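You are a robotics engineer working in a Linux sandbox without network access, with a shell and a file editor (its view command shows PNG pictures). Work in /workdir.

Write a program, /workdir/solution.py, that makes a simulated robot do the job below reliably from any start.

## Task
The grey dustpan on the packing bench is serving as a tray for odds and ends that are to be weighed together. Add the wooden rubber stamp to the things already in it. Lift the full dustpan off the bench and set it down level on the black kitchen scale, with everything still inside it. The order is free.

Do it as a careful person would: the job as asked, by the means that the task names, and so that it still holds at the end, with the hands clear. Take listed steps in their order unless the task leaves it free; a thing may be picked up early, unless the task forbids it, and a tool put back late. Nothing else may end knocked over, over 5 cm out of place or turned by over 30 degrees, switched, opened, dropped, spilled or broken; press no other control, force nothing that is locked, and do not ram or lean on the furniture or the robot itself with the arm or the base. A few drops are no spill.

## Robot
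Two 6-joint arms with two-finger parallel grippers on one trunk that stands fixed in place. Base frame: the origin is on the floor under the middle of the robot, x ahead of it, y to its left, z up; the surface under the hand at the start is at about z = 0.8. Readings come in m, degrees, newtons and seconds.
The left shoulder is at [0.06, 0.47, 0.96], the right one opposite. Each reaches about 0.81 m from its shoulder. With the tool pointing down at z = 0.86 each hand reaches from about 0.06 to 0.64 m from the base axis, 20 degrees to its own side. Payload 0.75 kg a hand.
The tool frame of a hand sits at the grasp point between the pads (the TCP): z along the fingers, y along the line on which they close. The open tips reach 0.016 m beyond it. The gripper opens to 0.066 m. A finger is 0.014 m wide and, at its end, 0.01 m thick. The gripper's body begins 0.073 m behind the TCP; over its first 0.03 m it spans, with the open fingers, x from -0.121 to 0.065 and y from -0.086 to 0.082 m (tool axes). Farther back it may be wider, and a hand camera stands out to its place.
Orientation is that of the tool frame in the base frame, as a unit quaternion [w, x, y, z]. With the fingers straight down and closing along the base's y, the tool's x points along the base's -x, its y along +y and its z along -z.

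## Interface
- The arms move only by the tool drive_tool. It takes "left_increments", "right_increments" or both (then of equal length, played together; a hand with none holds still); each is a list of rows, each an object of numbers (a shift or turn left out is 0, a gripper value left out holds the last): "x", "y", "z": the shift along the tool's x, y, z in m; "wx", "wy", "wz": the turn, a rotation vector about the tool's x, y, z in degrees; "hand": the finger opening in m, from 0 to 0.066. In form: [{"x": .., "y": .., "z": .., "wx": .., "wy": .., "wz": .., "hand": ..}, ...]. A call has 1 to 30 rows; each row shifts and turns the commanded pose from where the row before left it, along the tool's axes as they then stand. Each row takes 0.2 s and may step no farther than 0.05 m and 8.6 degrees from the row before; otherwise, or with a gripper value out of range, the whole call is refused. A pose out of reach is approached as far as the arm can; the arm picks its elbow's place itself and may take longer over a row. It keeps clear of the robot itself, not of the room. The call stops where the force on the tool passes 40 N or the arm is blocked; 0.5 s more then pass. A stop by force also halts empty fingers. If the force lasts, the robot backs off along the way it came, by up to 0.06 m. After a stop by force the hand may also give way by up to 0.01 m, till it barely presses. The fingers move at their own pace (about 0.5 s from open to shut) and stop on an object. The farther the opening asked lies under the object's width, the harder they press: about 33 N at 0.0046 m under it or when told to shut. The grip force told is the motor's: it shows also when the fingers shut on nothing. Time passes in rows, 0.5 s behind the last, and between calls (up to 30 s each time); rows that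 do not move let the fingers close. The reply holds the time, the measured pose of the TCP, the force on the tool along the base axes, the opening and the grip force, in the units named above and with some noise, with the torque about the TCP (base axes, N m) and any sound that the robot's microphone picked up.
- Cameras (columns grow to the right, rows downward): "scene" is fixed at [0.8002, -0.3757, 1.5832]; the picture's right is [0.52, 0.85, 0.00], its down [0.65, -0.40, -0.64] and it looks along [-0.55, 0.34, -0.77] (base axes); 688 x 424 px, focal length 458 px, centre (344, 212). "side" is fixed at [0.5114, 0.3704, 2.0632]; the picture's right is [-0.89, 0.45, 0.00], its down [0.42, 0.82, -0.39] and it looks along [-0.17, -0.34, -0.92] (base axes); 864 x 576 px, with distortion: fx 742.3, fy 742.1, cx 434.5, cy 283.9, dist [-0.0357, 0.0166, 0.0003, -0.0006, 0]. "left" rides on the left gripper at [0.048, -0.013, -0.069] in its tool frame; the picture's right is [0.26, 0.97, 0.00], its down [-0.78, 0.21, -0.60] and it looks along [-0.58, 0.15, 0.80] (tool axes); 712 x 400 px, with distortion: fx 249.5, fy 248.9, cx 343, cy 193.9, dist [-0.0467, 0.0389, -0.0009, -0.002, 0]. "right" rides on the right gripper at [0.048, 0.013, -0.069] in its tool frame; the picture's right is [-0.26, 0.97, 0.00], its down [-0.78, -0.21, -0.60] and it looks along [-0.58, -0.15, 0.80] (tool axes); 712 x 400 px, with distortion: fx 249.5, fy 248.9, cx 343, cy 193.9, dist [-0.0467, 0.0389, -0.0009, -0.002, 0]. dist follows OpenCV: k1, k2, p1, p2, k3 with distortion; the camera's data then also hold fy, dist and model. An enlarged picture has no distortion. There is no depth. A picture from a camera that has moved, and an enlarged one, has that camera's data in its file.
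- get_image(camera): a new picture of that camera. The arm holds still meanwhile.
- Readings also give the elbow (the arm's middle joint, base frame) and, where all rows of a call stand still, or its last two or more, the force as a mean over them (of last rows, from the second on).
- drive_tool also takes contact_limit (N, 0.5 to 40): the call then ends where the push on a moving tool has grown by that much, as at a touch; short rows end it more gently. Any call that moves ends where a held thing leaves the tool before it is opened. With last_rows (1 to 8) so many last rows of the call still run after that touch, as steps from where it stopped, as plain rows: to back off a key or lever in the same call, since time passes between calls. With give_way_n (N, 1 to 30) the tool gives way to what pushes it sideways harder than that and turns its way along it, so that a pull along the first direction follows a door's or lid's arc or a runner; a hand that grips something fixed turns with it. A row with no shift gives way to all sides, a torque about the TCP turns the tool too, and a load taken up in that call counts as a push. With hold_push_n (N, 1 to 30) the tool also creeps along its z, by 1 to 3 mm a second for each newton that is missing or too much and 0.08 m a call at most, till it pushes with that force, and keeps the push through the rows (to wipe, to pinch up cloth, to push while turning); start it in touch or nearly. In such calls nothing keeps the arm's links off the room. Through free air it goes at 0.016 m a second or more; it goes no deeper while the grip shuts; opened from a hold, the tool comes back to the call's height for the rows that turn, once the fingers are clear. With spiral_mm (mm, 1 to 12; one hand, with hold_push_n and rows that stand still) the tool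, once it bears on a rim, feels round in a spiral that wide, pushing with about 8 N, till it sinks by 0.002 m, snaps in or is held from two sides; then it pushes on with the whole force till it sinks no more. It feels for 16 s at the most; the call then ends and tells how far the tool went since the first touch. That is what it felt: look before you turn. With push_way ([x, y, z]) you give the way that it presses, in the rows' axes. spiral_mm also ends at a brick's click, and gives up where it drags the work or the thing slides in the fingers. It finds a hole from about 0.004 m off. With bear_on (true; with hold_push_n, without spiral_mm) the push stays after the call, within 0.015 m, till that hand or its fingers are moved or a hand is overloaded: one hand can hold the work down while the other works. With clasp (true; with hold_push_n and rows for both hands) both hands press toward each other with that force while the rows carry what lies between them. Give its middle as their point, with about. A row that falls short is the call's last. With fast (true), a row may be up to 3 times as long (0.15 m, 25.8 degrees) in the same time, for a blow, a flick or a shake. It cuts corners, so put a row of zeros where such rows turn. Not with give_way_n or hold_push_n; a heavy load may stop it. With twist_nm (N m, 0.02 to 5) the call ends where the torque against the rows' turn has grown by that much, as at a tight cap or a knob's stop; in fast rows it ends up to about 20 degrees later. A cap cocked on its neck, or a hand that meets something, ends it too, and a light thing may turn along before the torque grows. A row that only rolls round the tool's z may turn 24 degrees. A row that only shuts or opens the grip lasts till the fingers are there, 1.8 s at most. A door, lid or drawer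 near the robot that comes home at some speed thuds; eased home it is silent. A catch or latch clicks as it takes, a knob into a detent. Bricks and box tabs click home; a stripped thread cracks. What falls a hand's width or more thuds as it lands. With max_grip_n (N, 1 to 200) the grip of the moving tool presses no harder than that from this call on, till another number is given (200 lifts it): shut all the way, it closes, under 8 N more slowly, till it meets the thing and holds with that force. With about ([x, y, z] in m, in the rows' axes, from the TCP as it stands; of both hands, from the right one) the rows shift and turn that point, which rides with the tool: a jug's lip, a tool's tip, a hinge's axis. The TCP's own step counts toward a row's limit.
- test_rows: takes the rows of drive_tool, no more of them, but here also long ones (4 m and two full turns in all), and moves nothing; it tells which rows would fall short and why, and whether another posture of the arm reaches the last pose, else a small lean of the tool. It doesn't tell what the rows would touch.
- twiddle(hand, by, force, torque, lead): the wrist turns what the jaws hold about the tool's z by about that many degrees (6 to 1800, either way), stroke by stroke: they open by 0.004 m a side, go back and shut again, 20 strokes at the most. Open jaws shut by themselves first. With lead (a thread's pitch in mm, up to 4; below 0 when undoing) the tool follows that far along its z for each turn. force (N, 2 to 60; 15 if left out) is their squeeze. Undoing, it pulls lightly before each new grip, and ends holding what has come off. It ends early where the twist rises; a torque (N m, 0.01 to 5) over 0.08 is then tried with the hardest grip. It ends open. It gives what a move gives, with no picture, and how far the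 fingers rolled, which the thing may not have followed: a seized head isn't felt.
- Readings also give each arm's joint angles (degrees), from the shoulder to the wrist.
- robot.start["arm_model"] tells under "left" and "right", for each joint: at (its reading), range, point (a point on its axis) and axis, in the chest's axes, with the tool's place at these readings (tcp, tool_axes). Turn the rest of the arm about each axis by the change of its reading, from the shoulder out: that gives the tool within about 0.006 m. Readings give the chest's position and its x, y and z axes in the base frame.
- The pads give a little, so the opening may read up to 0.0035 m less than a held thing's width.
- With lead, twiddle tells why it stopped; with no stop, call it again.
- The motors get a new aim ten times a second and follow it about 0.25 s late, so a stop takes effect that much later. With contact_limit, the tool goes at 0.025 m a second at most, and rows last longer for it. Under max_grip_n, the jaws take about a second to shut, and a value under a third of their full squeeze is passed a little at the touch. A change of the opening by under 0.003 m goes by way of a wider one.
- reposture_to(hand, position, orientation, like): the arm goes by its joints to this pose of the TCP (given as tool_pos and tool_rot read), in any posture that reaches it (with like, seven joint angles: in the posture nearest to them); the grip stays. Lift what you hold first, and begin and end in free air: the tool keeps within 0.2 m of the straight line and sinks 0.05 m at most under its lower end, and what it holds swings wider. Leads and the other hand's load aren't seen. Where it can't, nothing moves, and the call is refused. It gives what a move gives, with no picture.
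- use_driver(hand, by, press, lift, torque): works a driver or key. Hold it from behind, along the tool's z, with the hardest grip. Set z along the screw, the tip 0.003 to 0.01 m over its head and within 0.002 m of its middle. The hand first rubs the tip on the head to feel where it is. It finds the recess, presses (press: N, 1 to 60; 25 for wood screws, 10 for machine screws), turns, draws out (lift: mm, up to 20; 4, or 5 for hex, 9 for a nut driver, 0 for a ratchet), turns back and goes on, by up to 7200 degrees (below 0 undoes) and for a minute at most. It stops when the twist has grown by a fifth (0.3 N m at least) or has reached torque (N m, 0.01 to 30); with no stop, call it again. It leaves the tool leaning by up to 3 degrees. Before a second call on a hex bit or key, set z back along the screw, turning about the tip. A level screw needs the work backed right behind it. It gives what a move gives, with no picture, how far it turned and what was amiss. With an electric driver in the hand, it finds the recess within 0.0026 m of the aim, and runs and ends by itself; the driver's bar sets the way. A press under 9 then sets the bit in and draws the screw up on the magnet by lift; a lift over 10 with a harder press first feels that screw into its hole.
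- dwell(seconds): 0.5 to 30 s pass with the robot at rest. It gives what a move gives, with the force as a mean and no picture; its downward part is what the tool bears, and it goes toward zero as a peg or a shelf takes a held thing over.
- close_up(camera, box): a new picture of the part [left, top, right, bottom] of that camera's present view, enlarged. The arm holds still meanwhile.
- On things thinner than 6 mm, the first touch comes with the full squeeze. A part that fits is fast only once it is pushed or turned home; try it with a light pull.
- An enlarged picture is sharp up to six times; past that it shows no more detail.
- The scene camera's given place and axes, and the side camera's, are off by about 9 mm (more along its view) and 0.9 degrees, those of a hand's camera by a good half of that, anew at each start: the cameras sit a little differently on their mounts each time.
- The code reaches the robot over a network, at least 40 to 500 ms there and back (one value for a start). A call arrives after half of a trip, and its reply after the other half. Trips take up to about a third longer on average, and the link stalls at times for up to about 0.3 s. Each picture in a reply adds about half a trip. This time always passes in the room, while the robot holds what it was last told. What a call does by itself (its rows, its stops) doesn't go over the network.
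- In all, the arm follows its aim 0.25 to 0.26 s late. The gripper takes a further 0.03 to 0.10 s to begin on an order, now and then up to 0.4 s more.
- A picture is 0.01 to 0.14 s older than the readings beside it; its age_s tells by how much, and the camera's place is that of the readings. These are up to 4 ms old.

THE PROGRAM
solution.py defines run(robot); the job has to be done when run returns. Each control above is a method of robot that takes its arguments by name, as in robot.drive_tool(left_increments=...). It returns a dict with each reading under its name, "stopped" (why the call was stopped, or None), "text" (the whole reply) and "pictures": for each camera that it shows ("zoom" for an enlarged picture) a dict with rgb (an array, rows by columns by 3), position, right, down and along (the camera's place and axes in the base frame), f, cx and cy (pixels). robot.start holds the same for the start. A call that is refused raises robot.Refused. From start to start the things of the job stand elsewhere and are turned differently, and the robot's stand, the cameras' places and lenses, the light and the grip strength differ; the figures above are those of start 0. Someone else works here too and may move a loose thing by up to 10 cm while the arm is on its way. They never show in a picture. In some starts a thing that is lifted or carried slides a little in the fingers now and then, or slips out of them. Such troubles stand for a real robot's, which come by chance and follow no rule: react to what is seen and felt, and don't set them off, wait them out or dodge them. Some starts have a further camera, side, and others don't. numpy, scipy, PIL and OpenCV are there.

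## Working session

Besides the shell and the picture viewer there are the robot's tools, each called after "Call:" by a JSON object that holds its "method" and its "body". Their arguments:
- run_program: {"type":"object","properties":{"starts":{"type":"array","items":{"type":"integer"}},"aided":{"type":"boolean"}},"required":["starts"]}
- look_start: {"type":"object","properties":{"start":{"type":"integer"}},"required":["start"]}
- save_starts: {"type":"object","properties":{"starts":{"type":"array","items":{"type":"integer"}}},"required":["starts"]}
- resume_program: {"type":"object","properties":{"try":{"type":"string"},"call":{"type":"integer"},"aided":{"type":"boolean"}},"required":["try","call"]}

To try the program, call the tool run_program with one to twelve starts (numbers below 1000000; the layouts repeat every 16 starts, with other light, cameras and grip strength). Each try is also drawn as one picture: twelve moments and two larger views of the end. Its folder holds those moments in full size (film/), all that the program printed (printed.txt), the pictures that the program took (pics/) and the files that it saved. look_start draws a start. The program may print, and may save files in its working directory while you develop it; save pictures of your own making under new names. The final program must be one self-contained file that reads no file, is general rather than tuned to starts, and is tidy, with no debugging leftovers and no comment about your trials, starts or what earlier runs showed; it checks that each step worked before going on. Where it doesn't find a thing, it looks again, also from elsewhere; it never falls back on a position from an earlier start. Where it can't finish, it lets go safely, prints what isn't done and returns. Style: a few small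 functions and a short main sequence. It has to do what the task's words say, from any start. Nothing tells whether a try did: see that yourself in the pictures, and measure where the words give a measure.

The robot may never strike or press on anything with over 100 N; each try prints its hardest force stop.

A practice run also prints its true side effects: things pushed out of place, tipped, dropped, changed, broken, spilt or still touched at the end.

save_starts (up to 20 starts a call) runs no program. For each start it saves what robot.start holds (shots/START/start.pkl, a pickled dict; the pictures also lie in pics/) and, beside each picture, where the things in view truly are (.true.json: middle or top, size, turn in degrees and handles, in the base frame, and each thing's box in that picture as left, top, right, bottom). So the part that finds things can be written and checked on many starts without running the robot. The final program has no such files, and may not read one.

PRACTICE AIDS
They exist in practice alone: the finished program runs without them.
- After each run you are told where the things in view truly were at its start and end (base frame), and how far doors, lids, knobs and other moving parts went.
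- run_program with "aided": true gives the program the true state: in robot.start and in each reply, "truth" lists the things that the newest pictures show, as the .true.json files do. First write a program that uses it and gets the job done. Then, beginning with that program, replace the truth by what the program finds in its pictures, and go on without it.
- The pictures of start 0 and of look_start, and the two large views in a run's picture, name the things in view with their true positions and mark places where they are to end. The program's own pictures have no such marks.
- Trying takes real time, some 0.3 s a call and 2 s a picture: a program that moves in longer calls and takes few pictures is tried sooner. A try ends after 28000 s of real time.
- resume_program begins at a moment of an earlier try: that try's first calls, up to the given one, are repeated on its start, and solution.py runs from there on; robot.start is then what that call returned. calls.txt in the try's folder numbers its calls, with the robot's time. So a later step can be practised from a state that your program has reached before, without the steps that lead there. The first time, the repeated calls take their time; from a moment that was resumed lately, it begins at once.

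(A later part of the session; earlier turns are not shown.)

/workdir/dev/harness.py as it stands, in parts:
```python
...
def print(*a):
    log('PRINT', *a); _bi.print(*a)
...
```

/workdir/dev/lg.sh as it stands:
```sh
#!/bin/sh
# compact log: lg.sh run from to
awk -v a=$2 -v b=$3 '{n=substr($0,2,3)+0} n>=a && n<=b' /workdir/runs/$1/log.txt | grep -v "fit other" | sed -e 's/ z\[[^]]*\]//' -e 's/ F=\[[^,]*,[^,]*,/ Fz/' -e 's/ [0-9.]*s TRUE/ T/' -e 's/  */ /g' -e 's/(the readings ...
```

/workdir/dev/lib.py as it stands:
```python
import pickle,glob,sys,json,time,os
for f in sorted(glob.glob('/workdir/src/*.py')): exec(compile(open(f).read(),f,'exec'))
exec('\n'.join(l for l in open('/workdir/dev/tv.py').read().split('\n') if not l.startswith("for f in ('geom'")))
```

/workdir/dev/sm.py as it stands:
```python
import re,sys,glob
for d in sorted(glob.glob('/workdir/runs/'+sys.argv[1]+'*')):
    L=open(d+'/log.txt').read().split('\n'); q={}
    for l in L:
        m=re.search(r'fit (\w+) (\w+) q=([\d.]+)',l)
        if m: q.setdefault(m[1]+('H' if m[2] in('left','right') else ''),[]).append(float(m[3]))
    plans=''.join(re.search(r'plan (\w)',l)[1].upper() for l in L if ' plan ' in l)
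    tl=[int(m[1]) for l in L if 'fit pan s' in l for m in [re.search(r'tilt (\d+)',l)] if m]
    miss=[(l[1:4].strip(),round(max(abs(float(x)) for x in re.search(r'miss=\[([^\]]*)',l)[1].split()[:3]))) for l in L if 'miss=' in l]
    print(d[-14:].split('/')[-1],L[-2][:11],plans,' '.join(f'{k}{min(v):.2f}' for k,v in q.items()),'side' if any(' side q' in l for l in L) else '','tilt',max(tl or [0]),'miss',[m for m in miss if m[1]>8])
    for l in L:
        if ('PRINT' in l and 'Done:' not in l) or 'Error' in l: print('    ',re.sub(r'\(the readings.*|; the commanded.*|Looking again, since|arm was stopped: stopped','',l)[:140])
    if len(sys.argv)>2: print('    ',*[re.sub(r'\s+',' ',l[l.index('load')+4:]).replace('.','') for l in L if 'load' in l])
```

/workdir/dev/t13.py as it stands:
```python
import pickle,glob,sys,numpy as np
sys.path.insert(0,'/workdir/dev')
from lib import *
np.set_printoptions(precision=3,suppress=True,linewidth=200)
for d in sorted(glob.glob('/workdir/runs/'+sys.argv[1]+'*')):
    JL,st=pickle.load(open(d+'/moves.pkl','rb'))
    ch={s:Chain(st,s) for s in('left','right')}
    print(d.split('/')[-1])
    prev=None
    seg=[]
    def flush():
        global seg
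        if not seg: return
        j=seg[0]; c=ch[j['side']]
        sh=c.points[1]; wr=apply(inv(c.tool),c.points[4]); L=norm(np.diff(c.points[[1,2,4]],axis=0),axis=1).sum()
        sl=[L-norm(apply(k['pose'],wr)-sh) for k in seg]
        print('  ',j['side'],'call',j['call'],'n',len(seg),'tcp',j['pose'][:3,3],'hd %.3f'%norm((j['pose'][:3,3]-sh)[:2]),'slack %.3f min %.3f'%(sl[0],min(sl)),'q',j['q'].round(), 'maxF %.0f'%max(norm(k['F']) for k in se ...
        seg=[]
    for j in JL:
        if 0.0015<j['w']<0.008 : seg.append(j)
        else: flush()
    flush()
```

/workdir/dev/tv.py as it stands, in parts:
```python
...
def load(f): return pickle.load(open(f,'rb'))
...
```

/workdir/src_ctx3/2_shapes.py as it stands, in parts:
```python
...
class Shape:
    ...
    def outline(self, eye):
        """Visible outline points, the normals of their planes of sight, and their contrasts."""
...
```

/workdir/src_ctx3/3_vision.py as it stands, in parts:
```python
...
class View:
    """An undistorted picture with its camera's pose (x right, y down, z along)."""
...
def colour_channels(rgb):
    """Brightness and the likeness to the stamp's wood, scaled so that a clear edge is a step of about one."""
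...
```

Call:
{"method": "run_program", "body": {"starts": [15,25,101,102,103,104,105,106,107,108], "aided": true}}

```text
start 15: the program ran to its end; ended at 259 s after 125 calls; force stops 0; side effects: none; picture: runs/014_start15/film.png
truly, at the start (base frame, m): rubber stamp middle [0.428, -0.045, 0.839], turned -38.0 degrees; dustpan top [0.4, 0.187, 0.805], turned 0.0 degrees; dustpan middle [0.362, 0.187, 0.832], turned 0.0 degrees; kitchen scale pan top [0.375, -0.232, 0.824], turned 0.0 degrees; kitchen scale middle [0.375, -0.25, 0.812], turned 0.0 degrees; empty tape core middle [0.4, 0.247, 0.828], turned -90.0 degrees; marker pen middle [0.425, 0.137, 0.813], turned -90.0 degrees; kitchen scale tare button middle [0.453, -0.356, 0.825], slid to -0.0 (shut 0.0, open 0.002); this way up label middle [0.548, -0.103, 0.801], turned -90.0 degrees; packing slip middle [0.56, -0.262, 0.8]; fragile label middle [0.548, 0.003, 0.801], turned -90.0 degrees; label backing sheet middle [0.585, -0.05, 0.8], turned -90.0 degrees; checked label middle [0.621, -0.103, 0.801], turned -90.0 degrees; heavy label middle [0.621, 0.003, 0.801], turned -90.0 degrees; packing slip middle [0.56, -0.425, 0.8]; sponge middle [0.57, 0.39, 0.816]
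truly, at the end (base frame, m): rubber stamp middle [0.361, -0.22, 0.867], turned -100.0 degrees; dustpan top [0.37, -0.204, 0.829], turned 0.0 degrees; dustpan middle [0.332, -0.203, 0.856], turned 0.0 degrees; kitchen scale pan top [0.375, -0.232, 0.824], turned 0.0 degrees; kitchen scale tare button middle [0.453, -0.356, 0.825], slid to -0.0 (shut 0.0, open 0.002); marker pen middle [0.393, -0.254, 0.836], turned -87.0 degrees; kitchen scale middle [0.375, -0.25, 0.812], turned 0.0 degrees; empty tape core middle [0.369, -0.143, 0.852], turned -90.0 degrees
truly, parts that move: kitchen scale tare button slides from 0 (shut) to 2 (open) mm: -0 at the start, -0 to -0 on the way, -0 at the end; spray bottle trigger turns from 0 (shut) to 20 (open) degrees: -0 at the start, -0 to -0 on the way, -0 at the end
Done: the dustpan is on the scale, with the stamp and its other things in it.

start 25: the program ran to its end; ended at 516 s after 248 calls; force stops 2, the hardest at 40 N; side effects: none; picture: runs/014_start25/film.png
truly, at the start (base frame, m): rubber stamp middle [0.459, -0.071, 0.839], turned -13.0 degrees; dustpan top [0.45, 0.137, 0.805], turned 0.0 degrees; dustpan middle [0.412, 0.137, 0.832], turned 0.0 degrees; kitchen scale pan top [0.425, -0.282, 0.824], turned 0.0 degrees; kitchen scale middle [0.425, -0.3, 0.812], turned 0.0 degrees; kitchen scale tare button middle [0.503, -0.406, 0.825], slid to -0.0 (shut 0.0, open 0.002); packing slip middle [0.61, -0.312, 0.8]; this way up label middle [0.598, -0.153, 0.801], turned -90.0 degrees; empty tape core middle [0.45, 0.198, 0.828], turned -90.0 degrees; marker pen middle [0.475, 0.087, 0.813], turned -90.0 degrees; label backing sheet middle [0.635, -0.1, 0.8], turned -90.0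 degrees; fragile label middle [0.598, -0.047, 0.801], turned -90.0 degrees; checked label middle [0.671, -0.153, 0.801], turned -90.0 degrees; packing slip middle [0.61, -0.475, 0.8]; heavy label middle [0.671, -0.047, 0.801], turned -90.0 degrees
truly, at the end (base frame, m): rubber stamp middle [0.419, -0.289, 0.867], turned -95.0 degrees; dustpan top [0.432, -0.254, 0.829], turned -1.0 degrees; dustpan middle [0.394, -0.253, 0.856], turned -1.0 degrees; kitchen scale pan top [0.425, -0.282, 0.824], turned 0.0 degrees; marker pen middle [0.446, -0.304, 0.836], turned -93.0 degrees; kitchen scale middle [0.425, -0.3, 0.812], turned 0.0 degrees; kitchen scale tare button middle [0.503, -0.406, 0.825], slid to -0.0 (shut 0.0, open 0.002); empty tape core middle [0.429, -0.195, 0.852], turned -93.0 degrees
truly, parts that move: kitchen scale tare button slides from 0 (shut) to 2 (open) mm: -0 at the start, -0 to -0 on the way, -0 at the end
Looking again, since the left arm was stopped: stopped in row 3 (left hand): the force on the tool passed its limit at 40 N (the readings are from after the stop); the commanded pose is now the measured one.
Looking again, since the left arm was stopped: stopped in row 1 (left hand): the force on the tool passed its limit at 40 N (the readings are from after the stop); the commanded pose is now the measured one.
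Looking again, since the dustpan slipped out of the fingers.
Done: the dustpan is on the scale, with the stamp and its other things in it.

start 101: the program ran to its end; ended at 232 s after 112 calls; force stops 0; side effects: none; picture: runs/014_start101/film.png
truly, at the start (base frame, m): rubber stamp middle [0.454, 0.021, 0.839], turned -12.0 degrees; dustpan top [0.45, 0.187, 0.805], turned 0.0 degrees; dustpan middle [0.412, 0.187, 0.832], turned 0.0 degrees; kitchen scale pan top [0.425, -0.232, 0.824], turned 0.0 degrees; kitchen scale middle [0.425, -0.25, 0.812], turned 0.0 degrees; empty tape core middle [0.45, 0.247, 0.828], turned -90.0 degrees; marker pen middle [0.475, 0.137, 0.813], turned -90.0 degrees; kitchen scale tare button middle [0.503, -0.356, 0.825], slid to -0.0 (shut 0.0, open 0.002); this way up label middle [0.598, -0.103, 0.801], turned -90.0 degrees; fragile label middle [0.598, 0.003, 0.801], turned -90.0 degrees; packing slip middle [0.61, -0.262, 0.8]; label backing sheet middle [0.635, -0.05, 0.8], turned -90.0 degrees; checked label middle [0.671, -0.103, 0.801], turned -90.0 degrees
truly, at the end (base frame, m): rubber stamp middle [0.414, -0.237, 0.867], turned -92.0 degrees; dustpan top [0.426, -0.208, 0.829], turned -1.0 degrees; dustpan middle [0.389, -0.208, 0.856], turned -1.0 degrees; kitchen scale pan top [0.425, -0.232, 0.824], turned 0.0 degrees; marker pen middle [0.454, -0.261, 0.837], turned -91.0 degrees; kitchen scale tare button middle [0.503, -0.356, 0.825], slid to -0.0 (shut 0.0, open 0.002); kitchen scale middle [0.425, -0.25, 0.812], turned 0.0 degrees
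truly, parts that move: kitchen scale tare button slides from 0 (shut) to 2 (open) mm: -0 at the start, -0 to -0 on the way, -0 at the end; top desk pedestal drawer slides from 0 (shut) to 455 (open) mm: 0 at the start, 0 to 0 on the way, 0 at the end
Done: the dustpan is on the scale, with the stamp and its other things in it.

start 102: the program ran to its end; ended at 216 s after 111 calls; force stops 0; side effects: none; picture: runs/014_start102/film.png
truly, at the start (base frame, m): rubber stamp middle [0.396, -0.109, 0.839], turned -75.0 degrees; dustpan top [0.4, 0.137, 0.805], turned 0.0 degrees; dustpan middle [0.362, 0.137, 0.832], turned 0.0 degrees; kitchen scale pan top [0.375, -0.282, 0.824], turned 0.0 degrees; empty tape core middle [0.4, 0.198, 0.828], turned -90.0 degrees; marker pen middle [0.425, 0.087, 0.813], turned -90.0 degrees; kitchen scale middle [0.375, -0.3, 0.812], turned 0.0 degrees; kitchen scale tare button middle [0.453, -0.406, 0.825], slid to -0.0 (shut 0.0, open 0.002); fragile label middle [0.548, -0.047, 0.801], turned -90.0 degrees; this way up label middle [0.548, -0.153, 0.801], turned -90.0 degrees; packing slip middle [0.56, -0.312, 0.8]
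truly, at the end (base frame, m): rubber stamp middle [0.358, -0.294, 0.867], turned -76.0 degrees; dustpan top [0.373, -0.262, 0.829], turned 0.0 degrees; dustpan middle [0.335, -0.262, 0.856], turned 0.0 degrees; kitchen scale pan top [0.375, -0.282, 0.824], turned 0.0 degrees; marker pen middle [0.392, -0.313, 0.836], turned -89.0 degrees; kitchen scale tare button middle [0.453, -0.406, 0.825], slid to -0.0 (shut 0.0, open 0.002); kitchen scale middle [0.375, -0.3, 0.812], turned 0.0 degrees; empty tape core middle [0.372, -0.201, 0.852], turned -90.0 degrees
truly, parts that move: kitchen scale tare button slides from 0 (shut) to 2 (open) mm: -0 at the start, -0 to -0 on the way, -0 at the end; top desk pedestal drawer slides from 0 (shut) to 455 (open) mm: 0 at the start, 0 to 0 on the way, 0 at the end
Done: the dustpan is on the scale, with the stamp and its other things in it.

start 103: the program ran to its end; ended at 462 s after 175 calls; force stops 0; side effects: none; picture: runs/014_start103/film.png
truly, at the start (base frame, m): rubber stamp middle [0.437, -0.103, 0.839], turned 53.0 degrees; dustpan top [0.4, 0.137, 0.805], turned 0.0 degrees; dustpan middle [0.362, 0.137, 0.832], turned 0.0 degrees; kitchen scale pan top [0.375, -0.282, 0.824], turned 0.0 degrees; empty tape core middle [0.4, 0.198, 0.828], turned -90.0 degrees; marker pen middle [0.425, 0.087, 0.813], turned -90.0 degrees; kitchen scale middle [0.375, -0.3, 0.812], turned 0.0 degrees; fragile label middle [0.548, -0.047, 0.801], turned -90.0 degrees; this way up label middle [0.548, -0.153, 0.801], turned -90.0 degrees; sponge middle [0.57, 0.34, 0.816]; kitchen scale tare button middle [0.453, -0.406, 0.825], slid to -0.0 (shut 0.0, open 0.002); heavy label middle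 [0.621, -0.047, 0.801], turned -90.0 degrees; label backing sheet middle [0.585, -0.1, 0.8], turned -90.0 degrees; packing slip middle [0.56, -0.312, 0.8]; spare tape roll middle [0.705, 0.11, 0.824], turned -90.0 degrees; checked label middle [0.621, -0.153, 0.801], turned -90.0 degrees
truly, at the end (base frame, m): rubber stamp middle [0.371, -0.284, 0.867], turned 95.0 degrees; dustpan top [0.374, -0.263, 0.829], turned 1.0 degrees; dustpan middle [0.336, -0.263, 0.856], turned 1.0 degrees; kitchen scale pan top [0.375, -0.285, 0.824], turned 1.0 degrees; marker pen middle [0.396, -0.313, 0.836], turned -88.0 degrees; kitchen scale tare button middle [0.454, -0.408, 0.825], slid to -0.0 (shut 0.0, open 0.002); kitchen scale middle [0.375, -0.303, 0.812], turned 1.0 degrees; empty tape core middle [0.374, -0.202, 0.852], turned -88.0 degrees
truly, parts that move: kitchen scale tare button slides from 0 (shut) to 2 (open) mm: -0 at the start, -0 to -0 on the way, -0 at the end
Looking again, since the right arm was stopped: stopped in row 9 (right hand): the held thing left the tool; the commanded pose is now the measured one.
Looking again, since no arm reaches both the thing and its place.
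Looking again, since no arm reaches both the thing and its place.
Looking again, since no arm reaches both the thing and its place.
Looking again, since no arm reaches both the thing and its place.
Looking again, since no arm reaches both the thing and its place.
Looking again, since no arm reaches both the thing and its place.
Looking again, since no arm reaches both the thing and its place.
Done: the dustpan is on the scale, with the stamp and its other things in it.

start 104: the program ran to its end; ended at 220 s after 112 calls; force stops 0; side effects: none; picture: runs/014_start104/film.png
truly, at the start (base frame, m): rubber stamp middle [0.476, -0.095, 0.839], turned -12.0 degrees; dustpan top [0.4, 0.137, 0.805], turned 0.0 degrees; dustpan middle [0.362, 0.137, 0.832], turned 0.0 degrees; kitchen scale pan top [0.375, -0.282, 0.824], turned 0.0 degrees; empty tape core middle [0.4, 0.197, 0.828], turned -90.0 degrees; marker pen middle [0.425, 0.087, 0.813], turned -90.0 degrees; kitchen scale middle [0.375, -0.3, 0.812], turned 0.0 degrees; fragile label middle [0.548, -0.047, 0.801], turned -90.0 degrees; sponge middle [0.57, 0.34, 0.816]; this way up label middle [0.548, -0.153, 0.801], turned -90.0 degrees; kitchen scale tare button middle [0.453, -0.406, 0.825], slid to -0.0 (shut 0.0, open 0.002); heavy label middle [0.621, -0.047, 0.801], turned -90.0 degrees; label backing sheet middle [0.585, -0.1, 0.8], turned -90.0 degrees; packing slip middle [0.56, -0.312, 0.8]; spare tape roll middle [0.705, 0.11, 0.824], turned -90.0 degrees; checked label middle [0.621, -0.153, 0.801], turned -90.0 degrees
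truly, at the end (base frame, m): rubber stamp middle [0.356, -0.296, 0.867], turned 77.0 degrees; dustpan top [0.374, -0.259, 0.829], turned 0.0 degrees; dustpan middle [0.336, -0.258, 0.856], turned 0.0 degrees; kitchen scale pan top [0.375, -0.282, 0.824], turned 0.0 degrees; marker pen middle [0.385, -0.31, 0.836], turned -92.0 degrees; kitchen scale tare button middle [0.453, -0.406, 0.825], slid to -0.0 (shut 0.0, open 0.002); kitchen scale middle [0.375, -0.3, 0.812], turned 0.0 degrees; empty tape core middle [0.371, -0.199, 0.852], turned -91.0 degrees
truly, parts that move: kitchen scale tare button slides from 0 (shut) to 2 (open) mm: -0 at the start, -0 to -0 on the way, -0 at the end
Done: the dustpan is on the scale, with the stamp and its other things in it.

start 105: the program ran to its end; ended at 223 s after 110 calls; force stops 0; side effects: none; picture: runs/014_start105/film.png
truly, at the start (base frame, m): rubber stamp middle [0.459, -0.071, 0.839], turned -13.0 degrees; dustpan top [0.45, 0.137, 0.805], turned 0.0 degrees; dustpan middle [0.412, 0.137, 0.832], turned 0.0 degrees; kitchen scale pan top [0.425, -0.282, 0.824], turned 0.0 degrees; kitchen scale middle [0.425, -0.3, 0.812], turned 0.0 degrees; empty tape core middle [0.45, 0.197, 0.828], turned -90.0 degrees; marker pen middle [0.475, 0.087, 0.813], turned -90.0 degrees; this way up label middle [0.598, -0.153, 0.801], turned -90.0 degrees; fragile label middle [0.598, -0.047, 0.801], turned -90.0 degrees; kitchen scale tare button middle [0.503, -0.406, 0.825], slid to -0.0 (shut 0.0, open 0.002); label backing sheet middle [0.635, -0.1, 0.8], turned -90.0 degrees; packing slip middle [0.61, -0.312, 0.8]; checked label middle [0.671, -0.153, 0.801], turned -90.0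 degrees; heavy label middle [0.671, -0.047, 0.801], turned -90.0 degrees
truly, at the end (base frame, m): rubber stamp middle [0.42, -0.285, 0.867], turned -86.0 degrees; dustpan top [0.428, -0.26, 0.829], turned 2.0 degrees; dustpan middle [0.391, -0.261, 0.856], turned 2.0 degrees; kitchen scale pan top [0.425, -0.282, 0.824], turned 0.0 degrees; kitchen scale middle [0.425, -0.3, 0.812], turned 0.0 degrees; kitchen scale tare button middle [0.503, -0.406, 0.825], slid to -0.0 (shut 0.0, open 0.002); marker pen middle [0.483, -0.309, 0.837], turned -87.0 degrees; empty tape core middle [0.424, -0.201, 0.852], turned -89.0 degrees
truly, parts that move: kitchen scale tare button slides from 0 (shut) to 2 (open) mm: -0 at the start, -0 to -0 on the way, -0 at the end; top desk pedestal drawer slides from 0 (shut) to 455 (open) mm: 0 at the start, 0 to 0 on the way, 0 at the end
Done: the dustpan is on the scale, with the stamp and its other things in it.

start 106: the program ran to its end; ended at 158 s after 79 calls; force stops 0; side effects: none; picture: runs/014_start106/film.png
truly, at the start (base frame, m): rubber stamp middle [0.472, -0.15, 0.839], turned 140.0 degrees; dustpan top [0.4, 0.087, 0.805], turned 0.0 degrees; dustpan middle [0.362, 0.087, 0.832], turned 0.0 degrees; kitchen scale pan top [0.375, -0.332, 0.824], turned 0.0 degrees; empty tape core middle [0.4, 0.148, 0.828], turned -90.0 degrees; marker pen middle [0.425, 0.037, 0.813], turned -90.0 degrees; kitchen scale middle [0.375, -0.35, 0.812], turned 0.0 degrees; kitchen scale tare button middle [0.453, -0.456, 0.825], slid to -0.0 (shut 0.0, open 0.002); packing slip middle [0.56, -0.362, 0.8]; this way up label middle [0.548, -0.203, 0.801], turned -90.0 degrees; fragile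 label middle [0.548, -0.097, 0.801], turned -90.0 degrees; checked label middle [0.621, -0.203, 0.801], turned -90.0 degrees; packing slip middle [0.56, -0.525, 0.8]; label backing sheet middle [0.585, -0.15, 0.8], turned -90.0 degrees; sponge middle [0.57, 0.29, 0.816]; heavy label middle [0.621, -0.097, 0.801], turned -90.0 degrees
truly, at the end (base frame, m): rubber stamp middle [0.363, -0.338, 0.867], turned 96.0 degrees; dustpan top [0.38, -0.305, 0.829], turned 1.0 degrees; dustpan middle [0.342, -0.306, 0.856], turned 1.0 degrees; kitchen scale pan top [0.375, -0.332, 0.824], turned 0.0 degrees; marker pen middle [0.401, -0.355, 0.836], turned -89.0 degrees; kitchen scale middle [0.375, -0.35, 0.812], turned 0.0 degrees; kitchen scale tare button middle [0.453, -0.456, 0.825], slid to -0.0 (shut 0.0, open 0.002); empty tape core middle [0.377, -0.244, 0.852], turned -89.0 degrees
truly, parts that move: kitchen scale tare button slides from 0 (shut) to 2 (open) mm: -0 at the start, -0 to -0 on the way, -0 at the end; top desk pedestal drawer slides from 0 (shut) to 455 (open) mm: 0 at the start, 0 to 0 on the way, 0 at the end
Done: the dustpan is on the scale, with the stamp and its other things in it.

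start 107: the program ran to its end; ended at 318 s after 146 calls; force stops 0; side effects: none; picture: runs/014_start107/film.png
truly, at the start (base frame, m): rubber stamp middle [0.368, -0.072, 0.839], turned 10.0 degrees; dustpan top [0.4, 0.187, 0.805], turned 0.0 degrees; dustpan middle [0.362, 0.187, 0.832], turned 0.0 degrees; kitchen scale pan top [0.375, -0.232, 0.824], turned 0.0 degrees; kitchen scale middle [0.375, -0.25, 0.812], turned 0.0 degrees; empty tape core middle [0.4, 0.248, 0.828], turned -90.0 degrees; marker pen middle [0.425, 0.137, 0.813], turned -90.0 degrees; this way up label middle [0.548, -0.103, 0.801], turned -90.0 degrees; kitchen scale tare button middle [0.453, -0.356, 0.825], slid to -0.0 (shut 0.0, open 0.002); fragile label middle [0.548, 0.003, 0.801], turned -90.0 degrees; packing slip middle [0.56, -0.262, 0.8]; label backing sheet middle [0.585, -0.05, 0.8], turned -90.0 degrees; checked label middle [0.621, -0.103, 0.801], turned -90.0 degrees; heavy label middle [0.621, 0.003, 0.801], turned -90.0 degrees; sponge middle [0.57, 0.39, 0.816]; packing slip middle [0.56, -0.425, 0.8]
truly, at the end (base frame, m): rubber stamp middle [0.362, -0.232, 0.867], turned 85.0 degrees; dustpan top [0.377, -0.206, 0.829], turned 0.0 degrees; dustpan middle [0.339, -0.206, 0.856], turned 0.0 degrees; kitchen scale pan top [0.375, -0.232, 0.824], turned 0.0 degrees; kitchen scale tare button middle [0.453, -0.356, 0.825], slid to -0.0 (shut 0.0, open 0.002); marker pen middle [0.394, -0.256, 0.836], turned -89.0 degrees; kitchen scale middle [0.375, -0.25, 0.812], turned 0.0 degrees
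truly, parts that move: kitchen scale tare button slides from 0 (shut) to 2 (open) mm: -0 at the start, -0 to -0 on the way, -0 at the end
Done: the dustpan is on the scale, with the stamp and its other things in it.

start 108: the program ran to its end; ended at 235 s after 112 calls; force stops 0; side effects: none; picture: runs/014_start108/film.png
truly, at the start (base frame, m): rubber stamp middle [0.481, -0.05, 0.839], turned -86.0 degrees; dustpan top [0.4, 0.137, 0.805], turned 0.0 degrees; dustpan middle [0.362, 0.137, 0.832], turned 0.0 degrees; kitchen scale pan top [0.375, -0.282, 0.824], turned 0.0 degrees; empty tape core middle [0.4, 0.197, 0.828], turned -90.0 degrees; kitchen scale middle [0.375, -0.3, 0.812], turned 0.0 degrees; marker pen middle [0.425, 0.087, 0.813], turned -90.0 degrees; kitchen scale tare button middle [0.453, -0.406, 0.825], slid to -0.0 (shut 0.0, open 0.002); this way up label middle [0.548, -0.153, 0.801], turned -90.0 degrees; packing slip middle [0.56, -0.312, 0.8]; fragile label middle [0.548, -0.047, 0.801], turned -90.0 degrees; label backing sheet middle [0.585, -0.1, 0.8], turned -90.0 degrees; checked label middle [0.621, -0.153, 0.801], turned -90.0 degrees; sponge middle [0.57, 0.34, 0.816]; heavy label middle [0.621, -0.047, 0.801], turned -90.0 degrees; packing slip middle [0.56, -0.475, 0.8]
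truly, at the end (base frame, m): rubber stamp middle [0.361, -0.284, 0.867], turned -100.0 degrees; dustpan top [0.375, -0.256, 0.829], turned -1.0 degrees; dustpan middle [0.337, -0.256, 0.856], turned -1.0 degrees; kitchen scale pan top [0.375, -0.282, 0.824], turned 0.0 degrees; marker pen middle [0.39, -0.307, 0.836], turned -91.0 degrees; kitchen scale tare button middle [0.453, -0.406, 0.825], slid to -0.0 (shut 0.0, open 0.002); kitchen scale middle [0.375, -0.3, 0.812], turned 0.0 degrees; empty tape core middle [0.376, -0.196, 0.852], turned -91.0 degrees
truly, parts that move: kitchen scale tare button slides from 0 (shut) to 2 (open) mm: -0 at the start, -0 to -0 on the way, -0 at the end
Done: the dustpan is on the scale, with the stamp and its other things in it.
```

```bash
cd /workdir && python3 dev/sm.py 014 x | cut -c1-200 | uniq | head -50; python3 dev/t13.py 014_start25;  python3 dev/t13.py 014_start10[37]
```

```text
014_start101 [112 225.5] LLR pan0.66 scale0.58 stamp0.43 otherH0.88 stampH0.66 panH0.60  tilt 3 miss []
      [ 9 50 0 0 0 0 0 0 0 0 0 0]  [ 8 31 0 0 0 0 0 0 0 0 0 0]
014_start102 [111 210.8] RLR pan0.66 scale0.57 stamp0.57 otherH0.84 stampH0.70 panH0.61  tilt 1 miss []
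      [11 51 0 0 0 0 0 0 0 0 0 0]  [ 7 56 0 0 0 0 0 0 0 0 0 0]
014_start103 [175 454.7] RLRR pan0.51 scale0.57 stamp0.27 otherH0.82 stampH0.62 panH0.47  tilt 6 miss []
     [ 94 208.4] PRINT  the right  in row 9 (right hand): the held thing left the tool
     [103 216.8] PRINT  no arm reaches both the thing and its place.
     [108 216.8] PRINT  no arm reaches both the thing and its place.
     [113 216.8] PRINT  no arm reaches both the thing and its place.
     [118 216.8] PRINT  no arm reaches both the thing and its place.
     [123 216.8] PRINT  no arm reaches both the thing and its place.
     [128 216.8] PRINT  no arm reaches both the thing and its place.
     [133 216.8] PRINT  no arm reaches both the thing and its place.
      [12 52 0 0 0 0 0 0 0 0 0 0]  [ 7 58 0 0 0 0 0 0 0 0 0 0]
014_start104 [112 214.1] RLR pan0.67 scale0.76 stamp0.41 otherH0.92 stampH0.67 panH0.63  tilt 2 miss []
      [11 71 0 0 0 0 0 0 0 0 0 0]  [10 54 0 0 0 0 0 0 0 0 0 0]
014_start105 [110 218.2] LLR pan0.66 scale0.59 stamp0.33 otherH0.90 stampH0.65 panH0.64  tilt 2 miss []
      [11 69 0 0 0 0 0 0 0 0 0 0]  [12 62 0 0 0 0 0 0 0 0 0 0]
014_start106 [ 79 152.4] RR pan0.67 scale0.60 stamp0.57 otherH0.92 stampH0.67 panH0.59  tilt 2 miss []
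      [11 42 0 0 0 0 0 0 0 0 0 0]  [ 8 48 0 0 0 0 0 0 0 0 0 0]
014_start107 [146 310.1] LLRR pan0.61 scale0.64 stamp0.34 otherH0.85 stampH0.63 panH0.58  tilt 5 miss []
      [11 53 0 0 0 0 0 0 0 0 0 0]  [ 8 58 0 0 0 0 0 0 0 0 0 0]
014_start108 [112 228.0] RLR pan0.66 scale0.75 stamp0.29 otherH0.88 stampH0.65 panH0.60  tilt 2 miss []
      [10 64 0 0 0 0 0 0 0 0 0 0]  [ 9 40 0 0 0 0 0 0 0 0 0 0]
014_start15 [125 251.7] LLR pan0.66 scale0.69 stamp0.42 otherH0.84 stampH0.65 panH0.61  tilt 2 miss []
      [ 9 54 0 0 0 0 0 0 0 0 0 0]  [10 32 0 0 0 0 0 0 0 0 0 0]
014_start25 [248 509.3] LLLLRRR pan0.37 scale0.61 stamp0.19 otherH0.83 stampH0.60 panH0.61  tilt 5 miss []
     [ 26  63.9] PRINT  the left  in row 3 (left hand): the force on the tool passed its limit at 40 N 
     [ 59 138.1] PRINT  the left  in row 1 (left hand): the force on the tool passed its limit at 40 N 
     [164 350.3] PRINT  the dustpan slipped out of the fingers.
      [12 56 0 0 0 0 0 0 0 0 0 0]  [ 9 57 0 0 0 0 0 0 0 0 0 0]
014_start25
   left call 125 n 8 tcp [0.368 0.177 0.824] hd 0.425 slack 0.210 min 0.123 q [ 37.  22. 110.  21.  41. -67.] maxF 22 maxlag 0.267 
   right call 160 n 2 tcp [ 0.349 -0.044  0.817] hd 0.515 slack 0.130 min 0.124 q [ 52.  35.  88.  12.  46. -46.] maxF 14 maxlag 0.026 
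   right call 192 n 10 tcp [ 0.346 -0.046  0.817] hd 0.511 slack 0.138 min 0.129 q [ 53.  34.  90.  12.  44. -46.] maxF 24 maxlag 0.033 
   right call 228 n 8 tcp [ 0.336 -0.301  0.844] hd 0.324 slack 0.293 min 0.270 q [ 22.   7. 129.  23.  42. -87.] maxF 15 maxlag 0.015 
014_start103
   left call 52 n 7 tcp [0.319 0.166 0.823] hd 0.399 slack 0.251 min 0.138 q [ 43.  17. 119.  25.  32. -62.] maxF 17 maxlag 0.016 
   right call 87 n 3 tcp [ 0.293 -0.054  0.819] hd 0.477 slack 0.168 min 0.158 q [ 57.  29.  99.  13.  41. -43.] maxF 14 maxlag 0.045 
   right call 152 n 9 tcp [ 0.295 -0.062  0.818] hd 0.470 slack 0.174 min 0.163 q [ 58.  28. 100.   8.  40. -42.] maxF 17 maxlag 0.097 
014_start107
   left call 58 n 8 tcp [0.319 0.227 0.825] hd 0.355 slack 0.277 min 0.182 q [ 37.  12. 125.  19.  35. -72.] maxF 15 maxlag 0.034 
   right call 91 n 9 tcp [ 0.291 -0.001  0.824] hd 0.522 slack 0.125 min 0.115 q [ 60.  35.  86.  15.  47. -37.] maxF 19 maxlag 0.028 
   right call 126 n 8 tcp [ 0.287 -0.25   0.848] hd 0.316 slack 0.312 min 0.289 q [ 33.   4. 133.  29.  39. -77.] maxF 14 maxlag 0.016 
```

```bash
cd /workdir && grep -n "PRINT\| plan " runs/014_start103/log.txt | cut -c1-170;  grep -n "PRINT\| plan " runs/014_start107/log.txt | cut -c1-170
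```

```text
12:[ 10   6.6] plan right tool (433 -118 861 | 9.2 -34.2 29.1) -> (380 98 865 | 22.9 -29.8 72.5) place (380 98 865 | 0.0 0.0 98.4) 1.2s
46:[ 40  89.3] plan left tool (312 172 825 | -11.7 -11.8 -88.8) -> (287 21 825 | -11.7 -11.8 -88.9) place (368 -19 800 | 0.0 0.0 0.5) 0.1s
86:[ 72 160.5] plan right tool (286 -63 825 | 11.8 -11.8 89.6) -> (290 -318 849 | 11.8 -11.7 90.0) place (371 -277 824 | 0.0 0.0 0.5) 0.0s
111:[ 94 208.4] PRINT Looking again, since the right arm was stopped: stopped in row 9 (right hand): the held thing left the tool; the commanded pose is now the measured 
121:[103 216.8] PRINT Looking again, since no arm reaches both the thing and its place.
129:[108 216.8] PRINT Looking again, since no arm reaches both the thing and its place.
137:[113 216.8] PRINT Looking again, since no arm reaches both the thing and its place.
145:[118 216.8] PRINT Looking again, since no arm reaches both the thing and its place.
153:[123 216.8] PRINT Looking again, since no arm reaches both the thing and its place.
161:[128 216.8] PRINT Looking again, since no arm reaches both the thing and its place.
169:[133 216.8] PRINT Looking again, since no arm reaches both the thing and its place.
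177:[137 216.8] plan right tool (276 -107 825 | 12.0 -11.6 91.2) -> (290 -318 849 | 11.8 -11.7 89.9) place (371 -277 824 | 0.0 0.0 0.5) 0.0s
219:[175 454.7] PRINT Done: the dustpan is on the scale, with the stamp and its other things in it.
12:[ 10   6.4] plan left tool (349 -85 861 | -13.1 -22.7 -59.0) -> (369 150 865 | 3.3 -24.9 14.8) place (369 150 865 | -0.0 -0.0 -94.6) 0.9s
51:[ 45 104.3] plan left tool (303 221 825 | -11.9 -11.7 -90.3) -> (276 76 825 | -11.8 -11.8 -89.5) place (356 36 800 | 0.0 0.0 -0.0) 0.0s
91:[ 79 178.7] plan right tool (274 -7 825 | 11.8 -11.8 89.3) -> (275 -262 849 | 11.8 -11.8 89.4) place (356 -222 824 | 0.0 0.0 -0.1) 0.0s
132:[113 246.4] plan right tool (272 -268 849 | 11.9 -11.7 90.3) -> (284 -249 849 | 11.5 -11.9 87.1) place (366 -212 824 | 0.0 0.0 -2.3) 0.0s
169:[146 310.1] PRINT Done: the dustpan is on the scale, with the stamp and its other things in it.
```

```bash
cd /workdir && dev/lg.sh 014_start103 87 108 190; echo ...; dev/lg.sh 014_start103 130 152 190
```

```text
[ 87 195.7] right grip 0 moved=[ 0.6 0.9 0.3 0.3 -0.1 -0.1] w=0.0028 g=22.3 Fz 4.6]
[ 88 195.7] fit pan scene q=0.78 (379 -12 822 | -0.3 -0.0 -0.9) d[ 1 0 3 0 -1 -1] T top[0.373, -0.013, 0.806] yaw -1.0 tilt 1 h[0.216, -0.009, 0.848]
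[ 88 195.7] fit pan scene q=0.78 (378 -13 820 | -0.4 0.6 -1.1) d[ 0 -1 1 0 0 -1] T top[0.373, -0.013, 0.806] yaw -1.0 tilt 1 h[0.216, -0.009, 0.848]
[ 89 195.7] fit scale scene q=0.83 (383 -299 820 | -0.2 -0.0 0.5) d[0 0 0 0 0 0] T yaw 0.0 tilt 0 c[0.375, -0.3, 0.812]
[ 89 195.7] fit scale scene q=0.83 (382 -300 819 | -0.2 -0.0 0.5) d[0 0 0 0 0 0] T yaw 0.0 tilt 0 c[0.375, -0.3, 0.812]
[ 91 202.8] right move (293 -54 874 | 11.9 -11.3 90.8) n=2 miss=[ 0.1 -0.4 1.5 -0.3 -0.2 0.1] w=0.0028 g=21.6 Fz -10.6]
[ 92 202.8] fit pan scene q=0.77 (380 -11 881 | 0.8 -0.0 -1.3) d[ 2 1 7 1 -1 0] T top[0.373, -0.013, 0.864] yaw -2.0 tilt 1 h[0.216, -0.009, 0.906]
[ 92 202.8] fit pan scene q=0.77 (379 -12 879 | 0.4 0.5 -1.4) d[0 0 5 1 0 0] T top[0.373, -0.013, 0.864] yaw -2.0 tilt 1 h[0.216, -0.009, 0.906]
[ 93 202.8] fit scale scene q=0.84 (383 -299 820 | -0.2 -0.1 0.5) d[1 1 1 0 0 0] T yaw 0.0 tilt 0 c[0.375, -0.3, 0.812]
[ 93 202.8] fit scale scene q=0.84 (382 -299 820 | -0.3 -0.1 0.6) d[0 0 0 0 0 0] T yaw 0.0 tilt 0 c[0.375, -0.3, 0.812]
[ 94 208.4] STOPPED stopped in row 9 (right hand): the held thing left the tool
[ 94 208.4] PRINT Looking again, since the right arm was stopped: stopped in row 9 (right hand): the held thing left the tool
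[ 95 209.6] right grip 0.025300000000000003 moved=[-0.6 1.1 0.5 0.1 0.4 0.1] w=0.0250 g=0.0 Fz 0.6]
[ 98 216.8] right move (240 -470 1130 | 0.0 -30.0 0.0) n=1 miss=[-2.7 -1.6 -0. 1.8 -0.5 0. ] w=0.0250 g=0.0 Fz -6.8]
[ 99 216.8] fit pan scene q=0.79 (378 -41 838 | -5.3 0.3 1.7) d[ 0 -28 -41 -6 0 3] T top[0.369, -0.044, 0.817] yaw 1.0 tilt 6 h[0.212, -0.044, 0.861]
[ 99 216.8] fit pan scene q=0.51 (375 -15 879 | 0.5 0.5 -0.5) d[-4 -2 0 0 0 1] T top[0.369, -0.044, 0.817] yaw 1.0 tilt 6 h[0.212, -0.044, 0.861]
[100 216.8] fit scale scene q=0.85 (382 -301 819 | -0.0 0.1 0.4) d[-1 -2 -1 0 0 0] T yaw 0.0 tilt 0 c[0.375, -0.3, 0.812]
[100 216.8] fit scale scene q=0.85 (382 -300 819 | -0.1 -0.0 0.5) d[0 0 0 0 0 0] T yaw 0.0 tilt 0 c[0.375, -0.3, 0.812]
[101 216.8] fit stamp scene q=0.62 (631 -82 799 | 85.6 93.9 -64.1) T yaw 98.0 tilt 6 h[0.365, -0.062, 0.879]
[102 216.8] fit stamp scene q=0.33 (641 -55 853 | 81.6 81.7 -56.9) d[ 4 9 26 1 -2 3] T yaw 98.0 tilt 6 h[0.365, -0.062, 0.879]
[102 216.8] fit stamp scene q=0.27 (636 -70 827 | 80.5 82.2 -59.0) d[-1 -6 0 0 0 3] T yaw 98.0 tilt 6 h[0.365, -0.062, 0.879]
[103 216.8] PRINT Looking again, since no arm reaches both the thing and its place.
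[104 216.8] fit pan scene q=0.78 (376 -42 835 | -5.6 0.7 1.7) d[ 9 11 16 -5 0 0] T top[0.369, -0.044, 0.817] yaw 1.0 tilt 6 h[0.212, -0.044, 0.861]
[104 216.8] fit pan scene q=0.60 (371 -46 821 | -1.6 1.8 1.5) d[ 4 7 2 -1 1 0] T top[0.369, -0.044, 0.817] yaw 1.0 tilt 6 h[0.212, -0.044, 0.861]
[105 216.8] fit scale scene q=0.84 (381 -304 817 | 0.6 0.3 0.1) d[-1 -4 -2 1 0 0] T yaw 0.0 tilt 0 c[0.375, -0.3, 0.812]
[105 216.8] fit scale scene q=0.84 (382 -300 820 | -0.0 0.0 0.5) d[0 0 0 0 0 0] T yaw 0.0 tilt 0 c[0.375, -0.3, 0.812]
[106 216.8] fit stamp scene q=0.63 (631 -82 799 | 85.4 93.7 -64.1) T yaw 98.0 tilt 6 h[0.365, -0.062, 0.879]
[107 216.8] fit stamp scene q=0.33 (641 -57 850 | 82.0 81.7 -56.7) d[ 3 7 23 1 -2 3] T yaw 98.0 tilt 6 h[0.365, -0.062, 0.879]
[107 216.8] fit stamp scene q=0.27 (636 -70 827 | 80.5 82.2 -59.0) d[-1 -6 0 0 0 3] T yaw 98.0 tilt 6 h[0.365, -0.062, 0.879]
[108 216.8] PRINT Looking again, since no arm reaches both the thing and its place.
...
[130 216.8] fit scale scene q=0.84 (381 -303 817 | 0.4 0.2 0.2) d[-1 -3 -2 1 0 0] T yaw 0.0 tilt 0 c[0.375, -0.3, 0.812]
[130 216.8] fit scale scene q=0.84 (382 -301 819 | 0.1 0.0 0.4) d[ 0 -1 0 0 0 0] T yaw 0.0 tilt 0 c[0.375, -0.3, 0.812]
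[131 216.8] fit stamp scene q=0.63 (631 -82 799 | 85.6 94.0 -64.1) T yaw 98.0 tilt 6 h[0.365, -0.062, 0.879]
[132 216.8] fit stamp scene q=0.33 (642 -54 856 | 81.6 81.6 -57.1) d[ 5 10 29 1 -2 3] T yaw 98.0 tilt 6 h[0.365, -0.062, 0.879]
[132 216.8] fit stamp scene q=0.27 (636 -70 827 | 80.6 82.1 -59.0) d[-1 -6 0 0 0 3] T yaw 98.0 tilt 6 h[0.365, -0.062, 0.879]
[133 216.8] PRINT Looking again, since no arm reaches both the thing and its place.
[134 216.8] fit pan scene q=0.78 (377 -42 835 | -5.7 0.7 1.7) d[10 10 16 -5 0 0] T top[0.369, -0.044, 0.817] yaw 1.0 tilt 6 h[0.212, -0.044, 0.861]
[134 216.8] fit pan scene q=0.61 (370 -46 822 | -1.9 1.9 1.2) d[ 4 6 3 -2 1 -1] T top[0.369, -0.044, 0.817] yaw 1.0 tilt 6 h[0.212, -0.044, 0.861]
[135 216.8] fit scale scene q=0.84 (381 -304 817 | 0.6 0.3 0.1) d[-1 -4 -2 1 0 0] T yaw 0.0 tilt 0 c[0.375, -0.3, 0.812]
[135 216.8] fit scale scene q=0.84 (382 -300 819 | -0.0 -0.0 0.5) d[0 0 0 0 0 0] T yaw 0.0 tilt 0 c[0.375, -0.3, 0.812]
[136 216.8] fit stamp scene q=0.61 (347 -88 864 | -5.7 0.7 96.6) T yaw 98.0 tilt 6 h[0.365, -0.062, 0.879]
[137 216.8] fit stamp scene q=0.60 (355 -79 875 | -5.6 1.5 98.1) d[ 3 4 3 -6 -2 2] T yaw 98.0 tilt 6 h[0.365, -0.062, 0.879]
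[137 216.8] fit stamp scene q=0.46 (353 -81 872 | -0.4 -2.9 93.6) d[ 1 2 0 0 -1 -3] T yaw 98.0 tilt 6 h[0.365, -0.062, 0.879]
[137 216.8] plan right tool (276 -107 825 | 12.0 -11.6 91.2) -> (290 -318 849 | 11.8 -11.7 89.9) place (371 -277 824 | 0.0 0.0 0.5) 0.0s
[138 386.9] right grip 0.066 moved=[-1.7 -0.8 5. 0.1 -0.6 -0.2] w=0.0660 g=0.1 Fz 8.0]
[141 395.0] right move (277 -138 941 | 12.0 -11.6 91.2) n=1 miss=[ 1.4 1.3 6.2 0.1 -0.4 0.3] w=0.0660 g=0.1 Fz 6.0]
[142 395.0] fit pan right q=0.50 (368 -29 797 | -5.3 -1.9 3.9) d[13 35 -3 -5 -2 2] T top[0.369, -0.044, 0.817] yaw 1.0 tilt 6 h[0.212, -0.044, 0.861]
[144 400.9] right move (288 -87 907 | 6.6 -8.7 93.9) n=2 miss=[-0.2 1.1 -3.2 -0.5 0.4 0.1] w=0.0660 g=0.1 Fz 0.3]
[145 400.9] fit pan right q=0.56 (379 -13 786 | -2.3 -5.6 3.8) d[ 11 17 -11 3 -4 0] T top[0.369, -0.044, 0.817] yaw 1.0 tilt 6 h[0.212, -0.044, 0.861]
[147 406.8] right move (295 -70 863 | 6.0 -14.1 94.0) n=2 miss=[ 0.1 1.1 -0.4 0.1 -0.2 0.1] w=0.0660 g=0.1 Fz 3.8]
[148 406.8] fit pan right q=0.47 (375 -19 794 | -2.4 -3.1 4.3) d[-4 -6 8 0 2 0] T top[0.369, -0.043, 0.817] yaw 1.0 tilt 6 h[0.212, -0.041, 0.861]
[149 411.8] right grip 0.024 moved=[-0.6 -0.5 -1.4 -0.2 0.1 -0. ] w=0.0238 g=0.0 Fz 2.9]
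[151 414.6] right move (296 -64 817 | 8.0 -12.0 94.2) n=2 miss=[-2.1 0.4 1. 0.1 0.1 -0.1] w=0.0233 g=0.1 Fz 9.8]
[152 415.8] right grip 0 moved=[ 0.7 1. 0.4 0.2 0.2 -0.6] w=0.0031 g=21.8 Fz 10.3]
```

View /workdir/runs/014_start103/film.png

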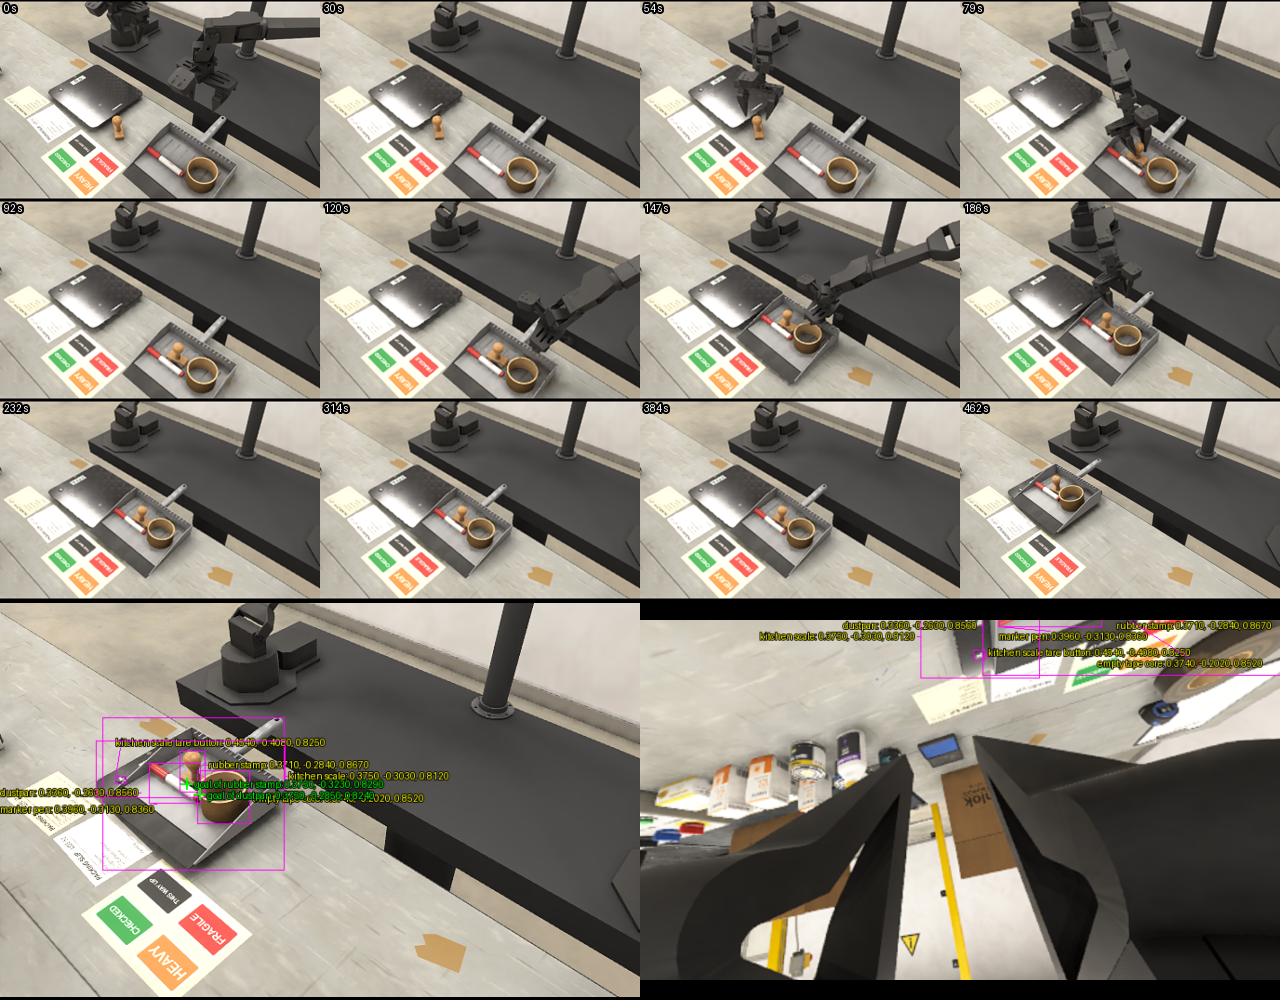

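```bash
cd /workdir && cat dev/fv.py; cat > dev/t15.py <<'E'
import sys
sys.path.insert(0,'/workdir/dev')
from lib import *
F=pickle.load(open('/workdir/runs/014_start103/fits.pkl','rb'))
f=[f for f in F if f['call']==101][0]
rgb=cv2.imdecode(f['jpg'],1)
ch=colour_channels(rgb)
v=View.__new__(View); v.rgb=rgb; v.pose=f['pose']; v.focal=f['focal']; v.centre=f['centre']; v.usable=cv2.imdecode(f['usable'],0); v.channels=ch
_,px,*_=v.outline(STAMP,f['fit'])
a=rgb.copy(); w=np.dstack([np.clip(ch['wood']*127,0,255).astype(np.uint8)]*3)
for p in px: cv2.circle(w,tuple(int(x) for x in p),1,(255,0,0),-1)
print(rgb.shape)
cv2.imwrite('/workdir/pics/a.png',np.vstack([a,w])[...,::-1])
E
python3 dev/t15.py
```

```text
exec(open('/workdir/dev/lib.py').read())
SH=dict(pan=PAN,scale=SCALE,stamp=STAMP,display=CONTROLS)
def fitview(f):
    v=View.__new__(View); v.rgb=cv2.imdecode(f['jpg'],1); v.usable=cv2.imdecode(f['usable'],0); v.pose=f['pose']; v.focal=f['focal']; v.centre=f['centre']; v.channels=colour_channels(v.rgb); return v
if __name__=='__main__':
    F=load(f'/workdir/runs/{sys.argv[1]}/fits.pkl'); calls=[int(c) for c in sys.argv[2:]]
    ims=[]
    for c in calls:
        f=[f for f in F if f['call']==c][-1]; v=fitview(f)
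        im=draw(v,[(SH.get(f['shape'],FINGERS),f['fit'])]); im[v.usable==0]=im[v.usable==0]//2+np.array([60,0,0],np.uint8)
        cv2.putText(im,f"{c} {f['shape']} {f['q']:.2f}",(5,25),0,0.8,(0,255,255),2); ims.append(im)
    n=2 if len(ims)<=4 else 3
    mont(ims,'/workdir/pics/a.png',cols=n,w=1424//n,h=800//n)
(424, 688, 3)
```

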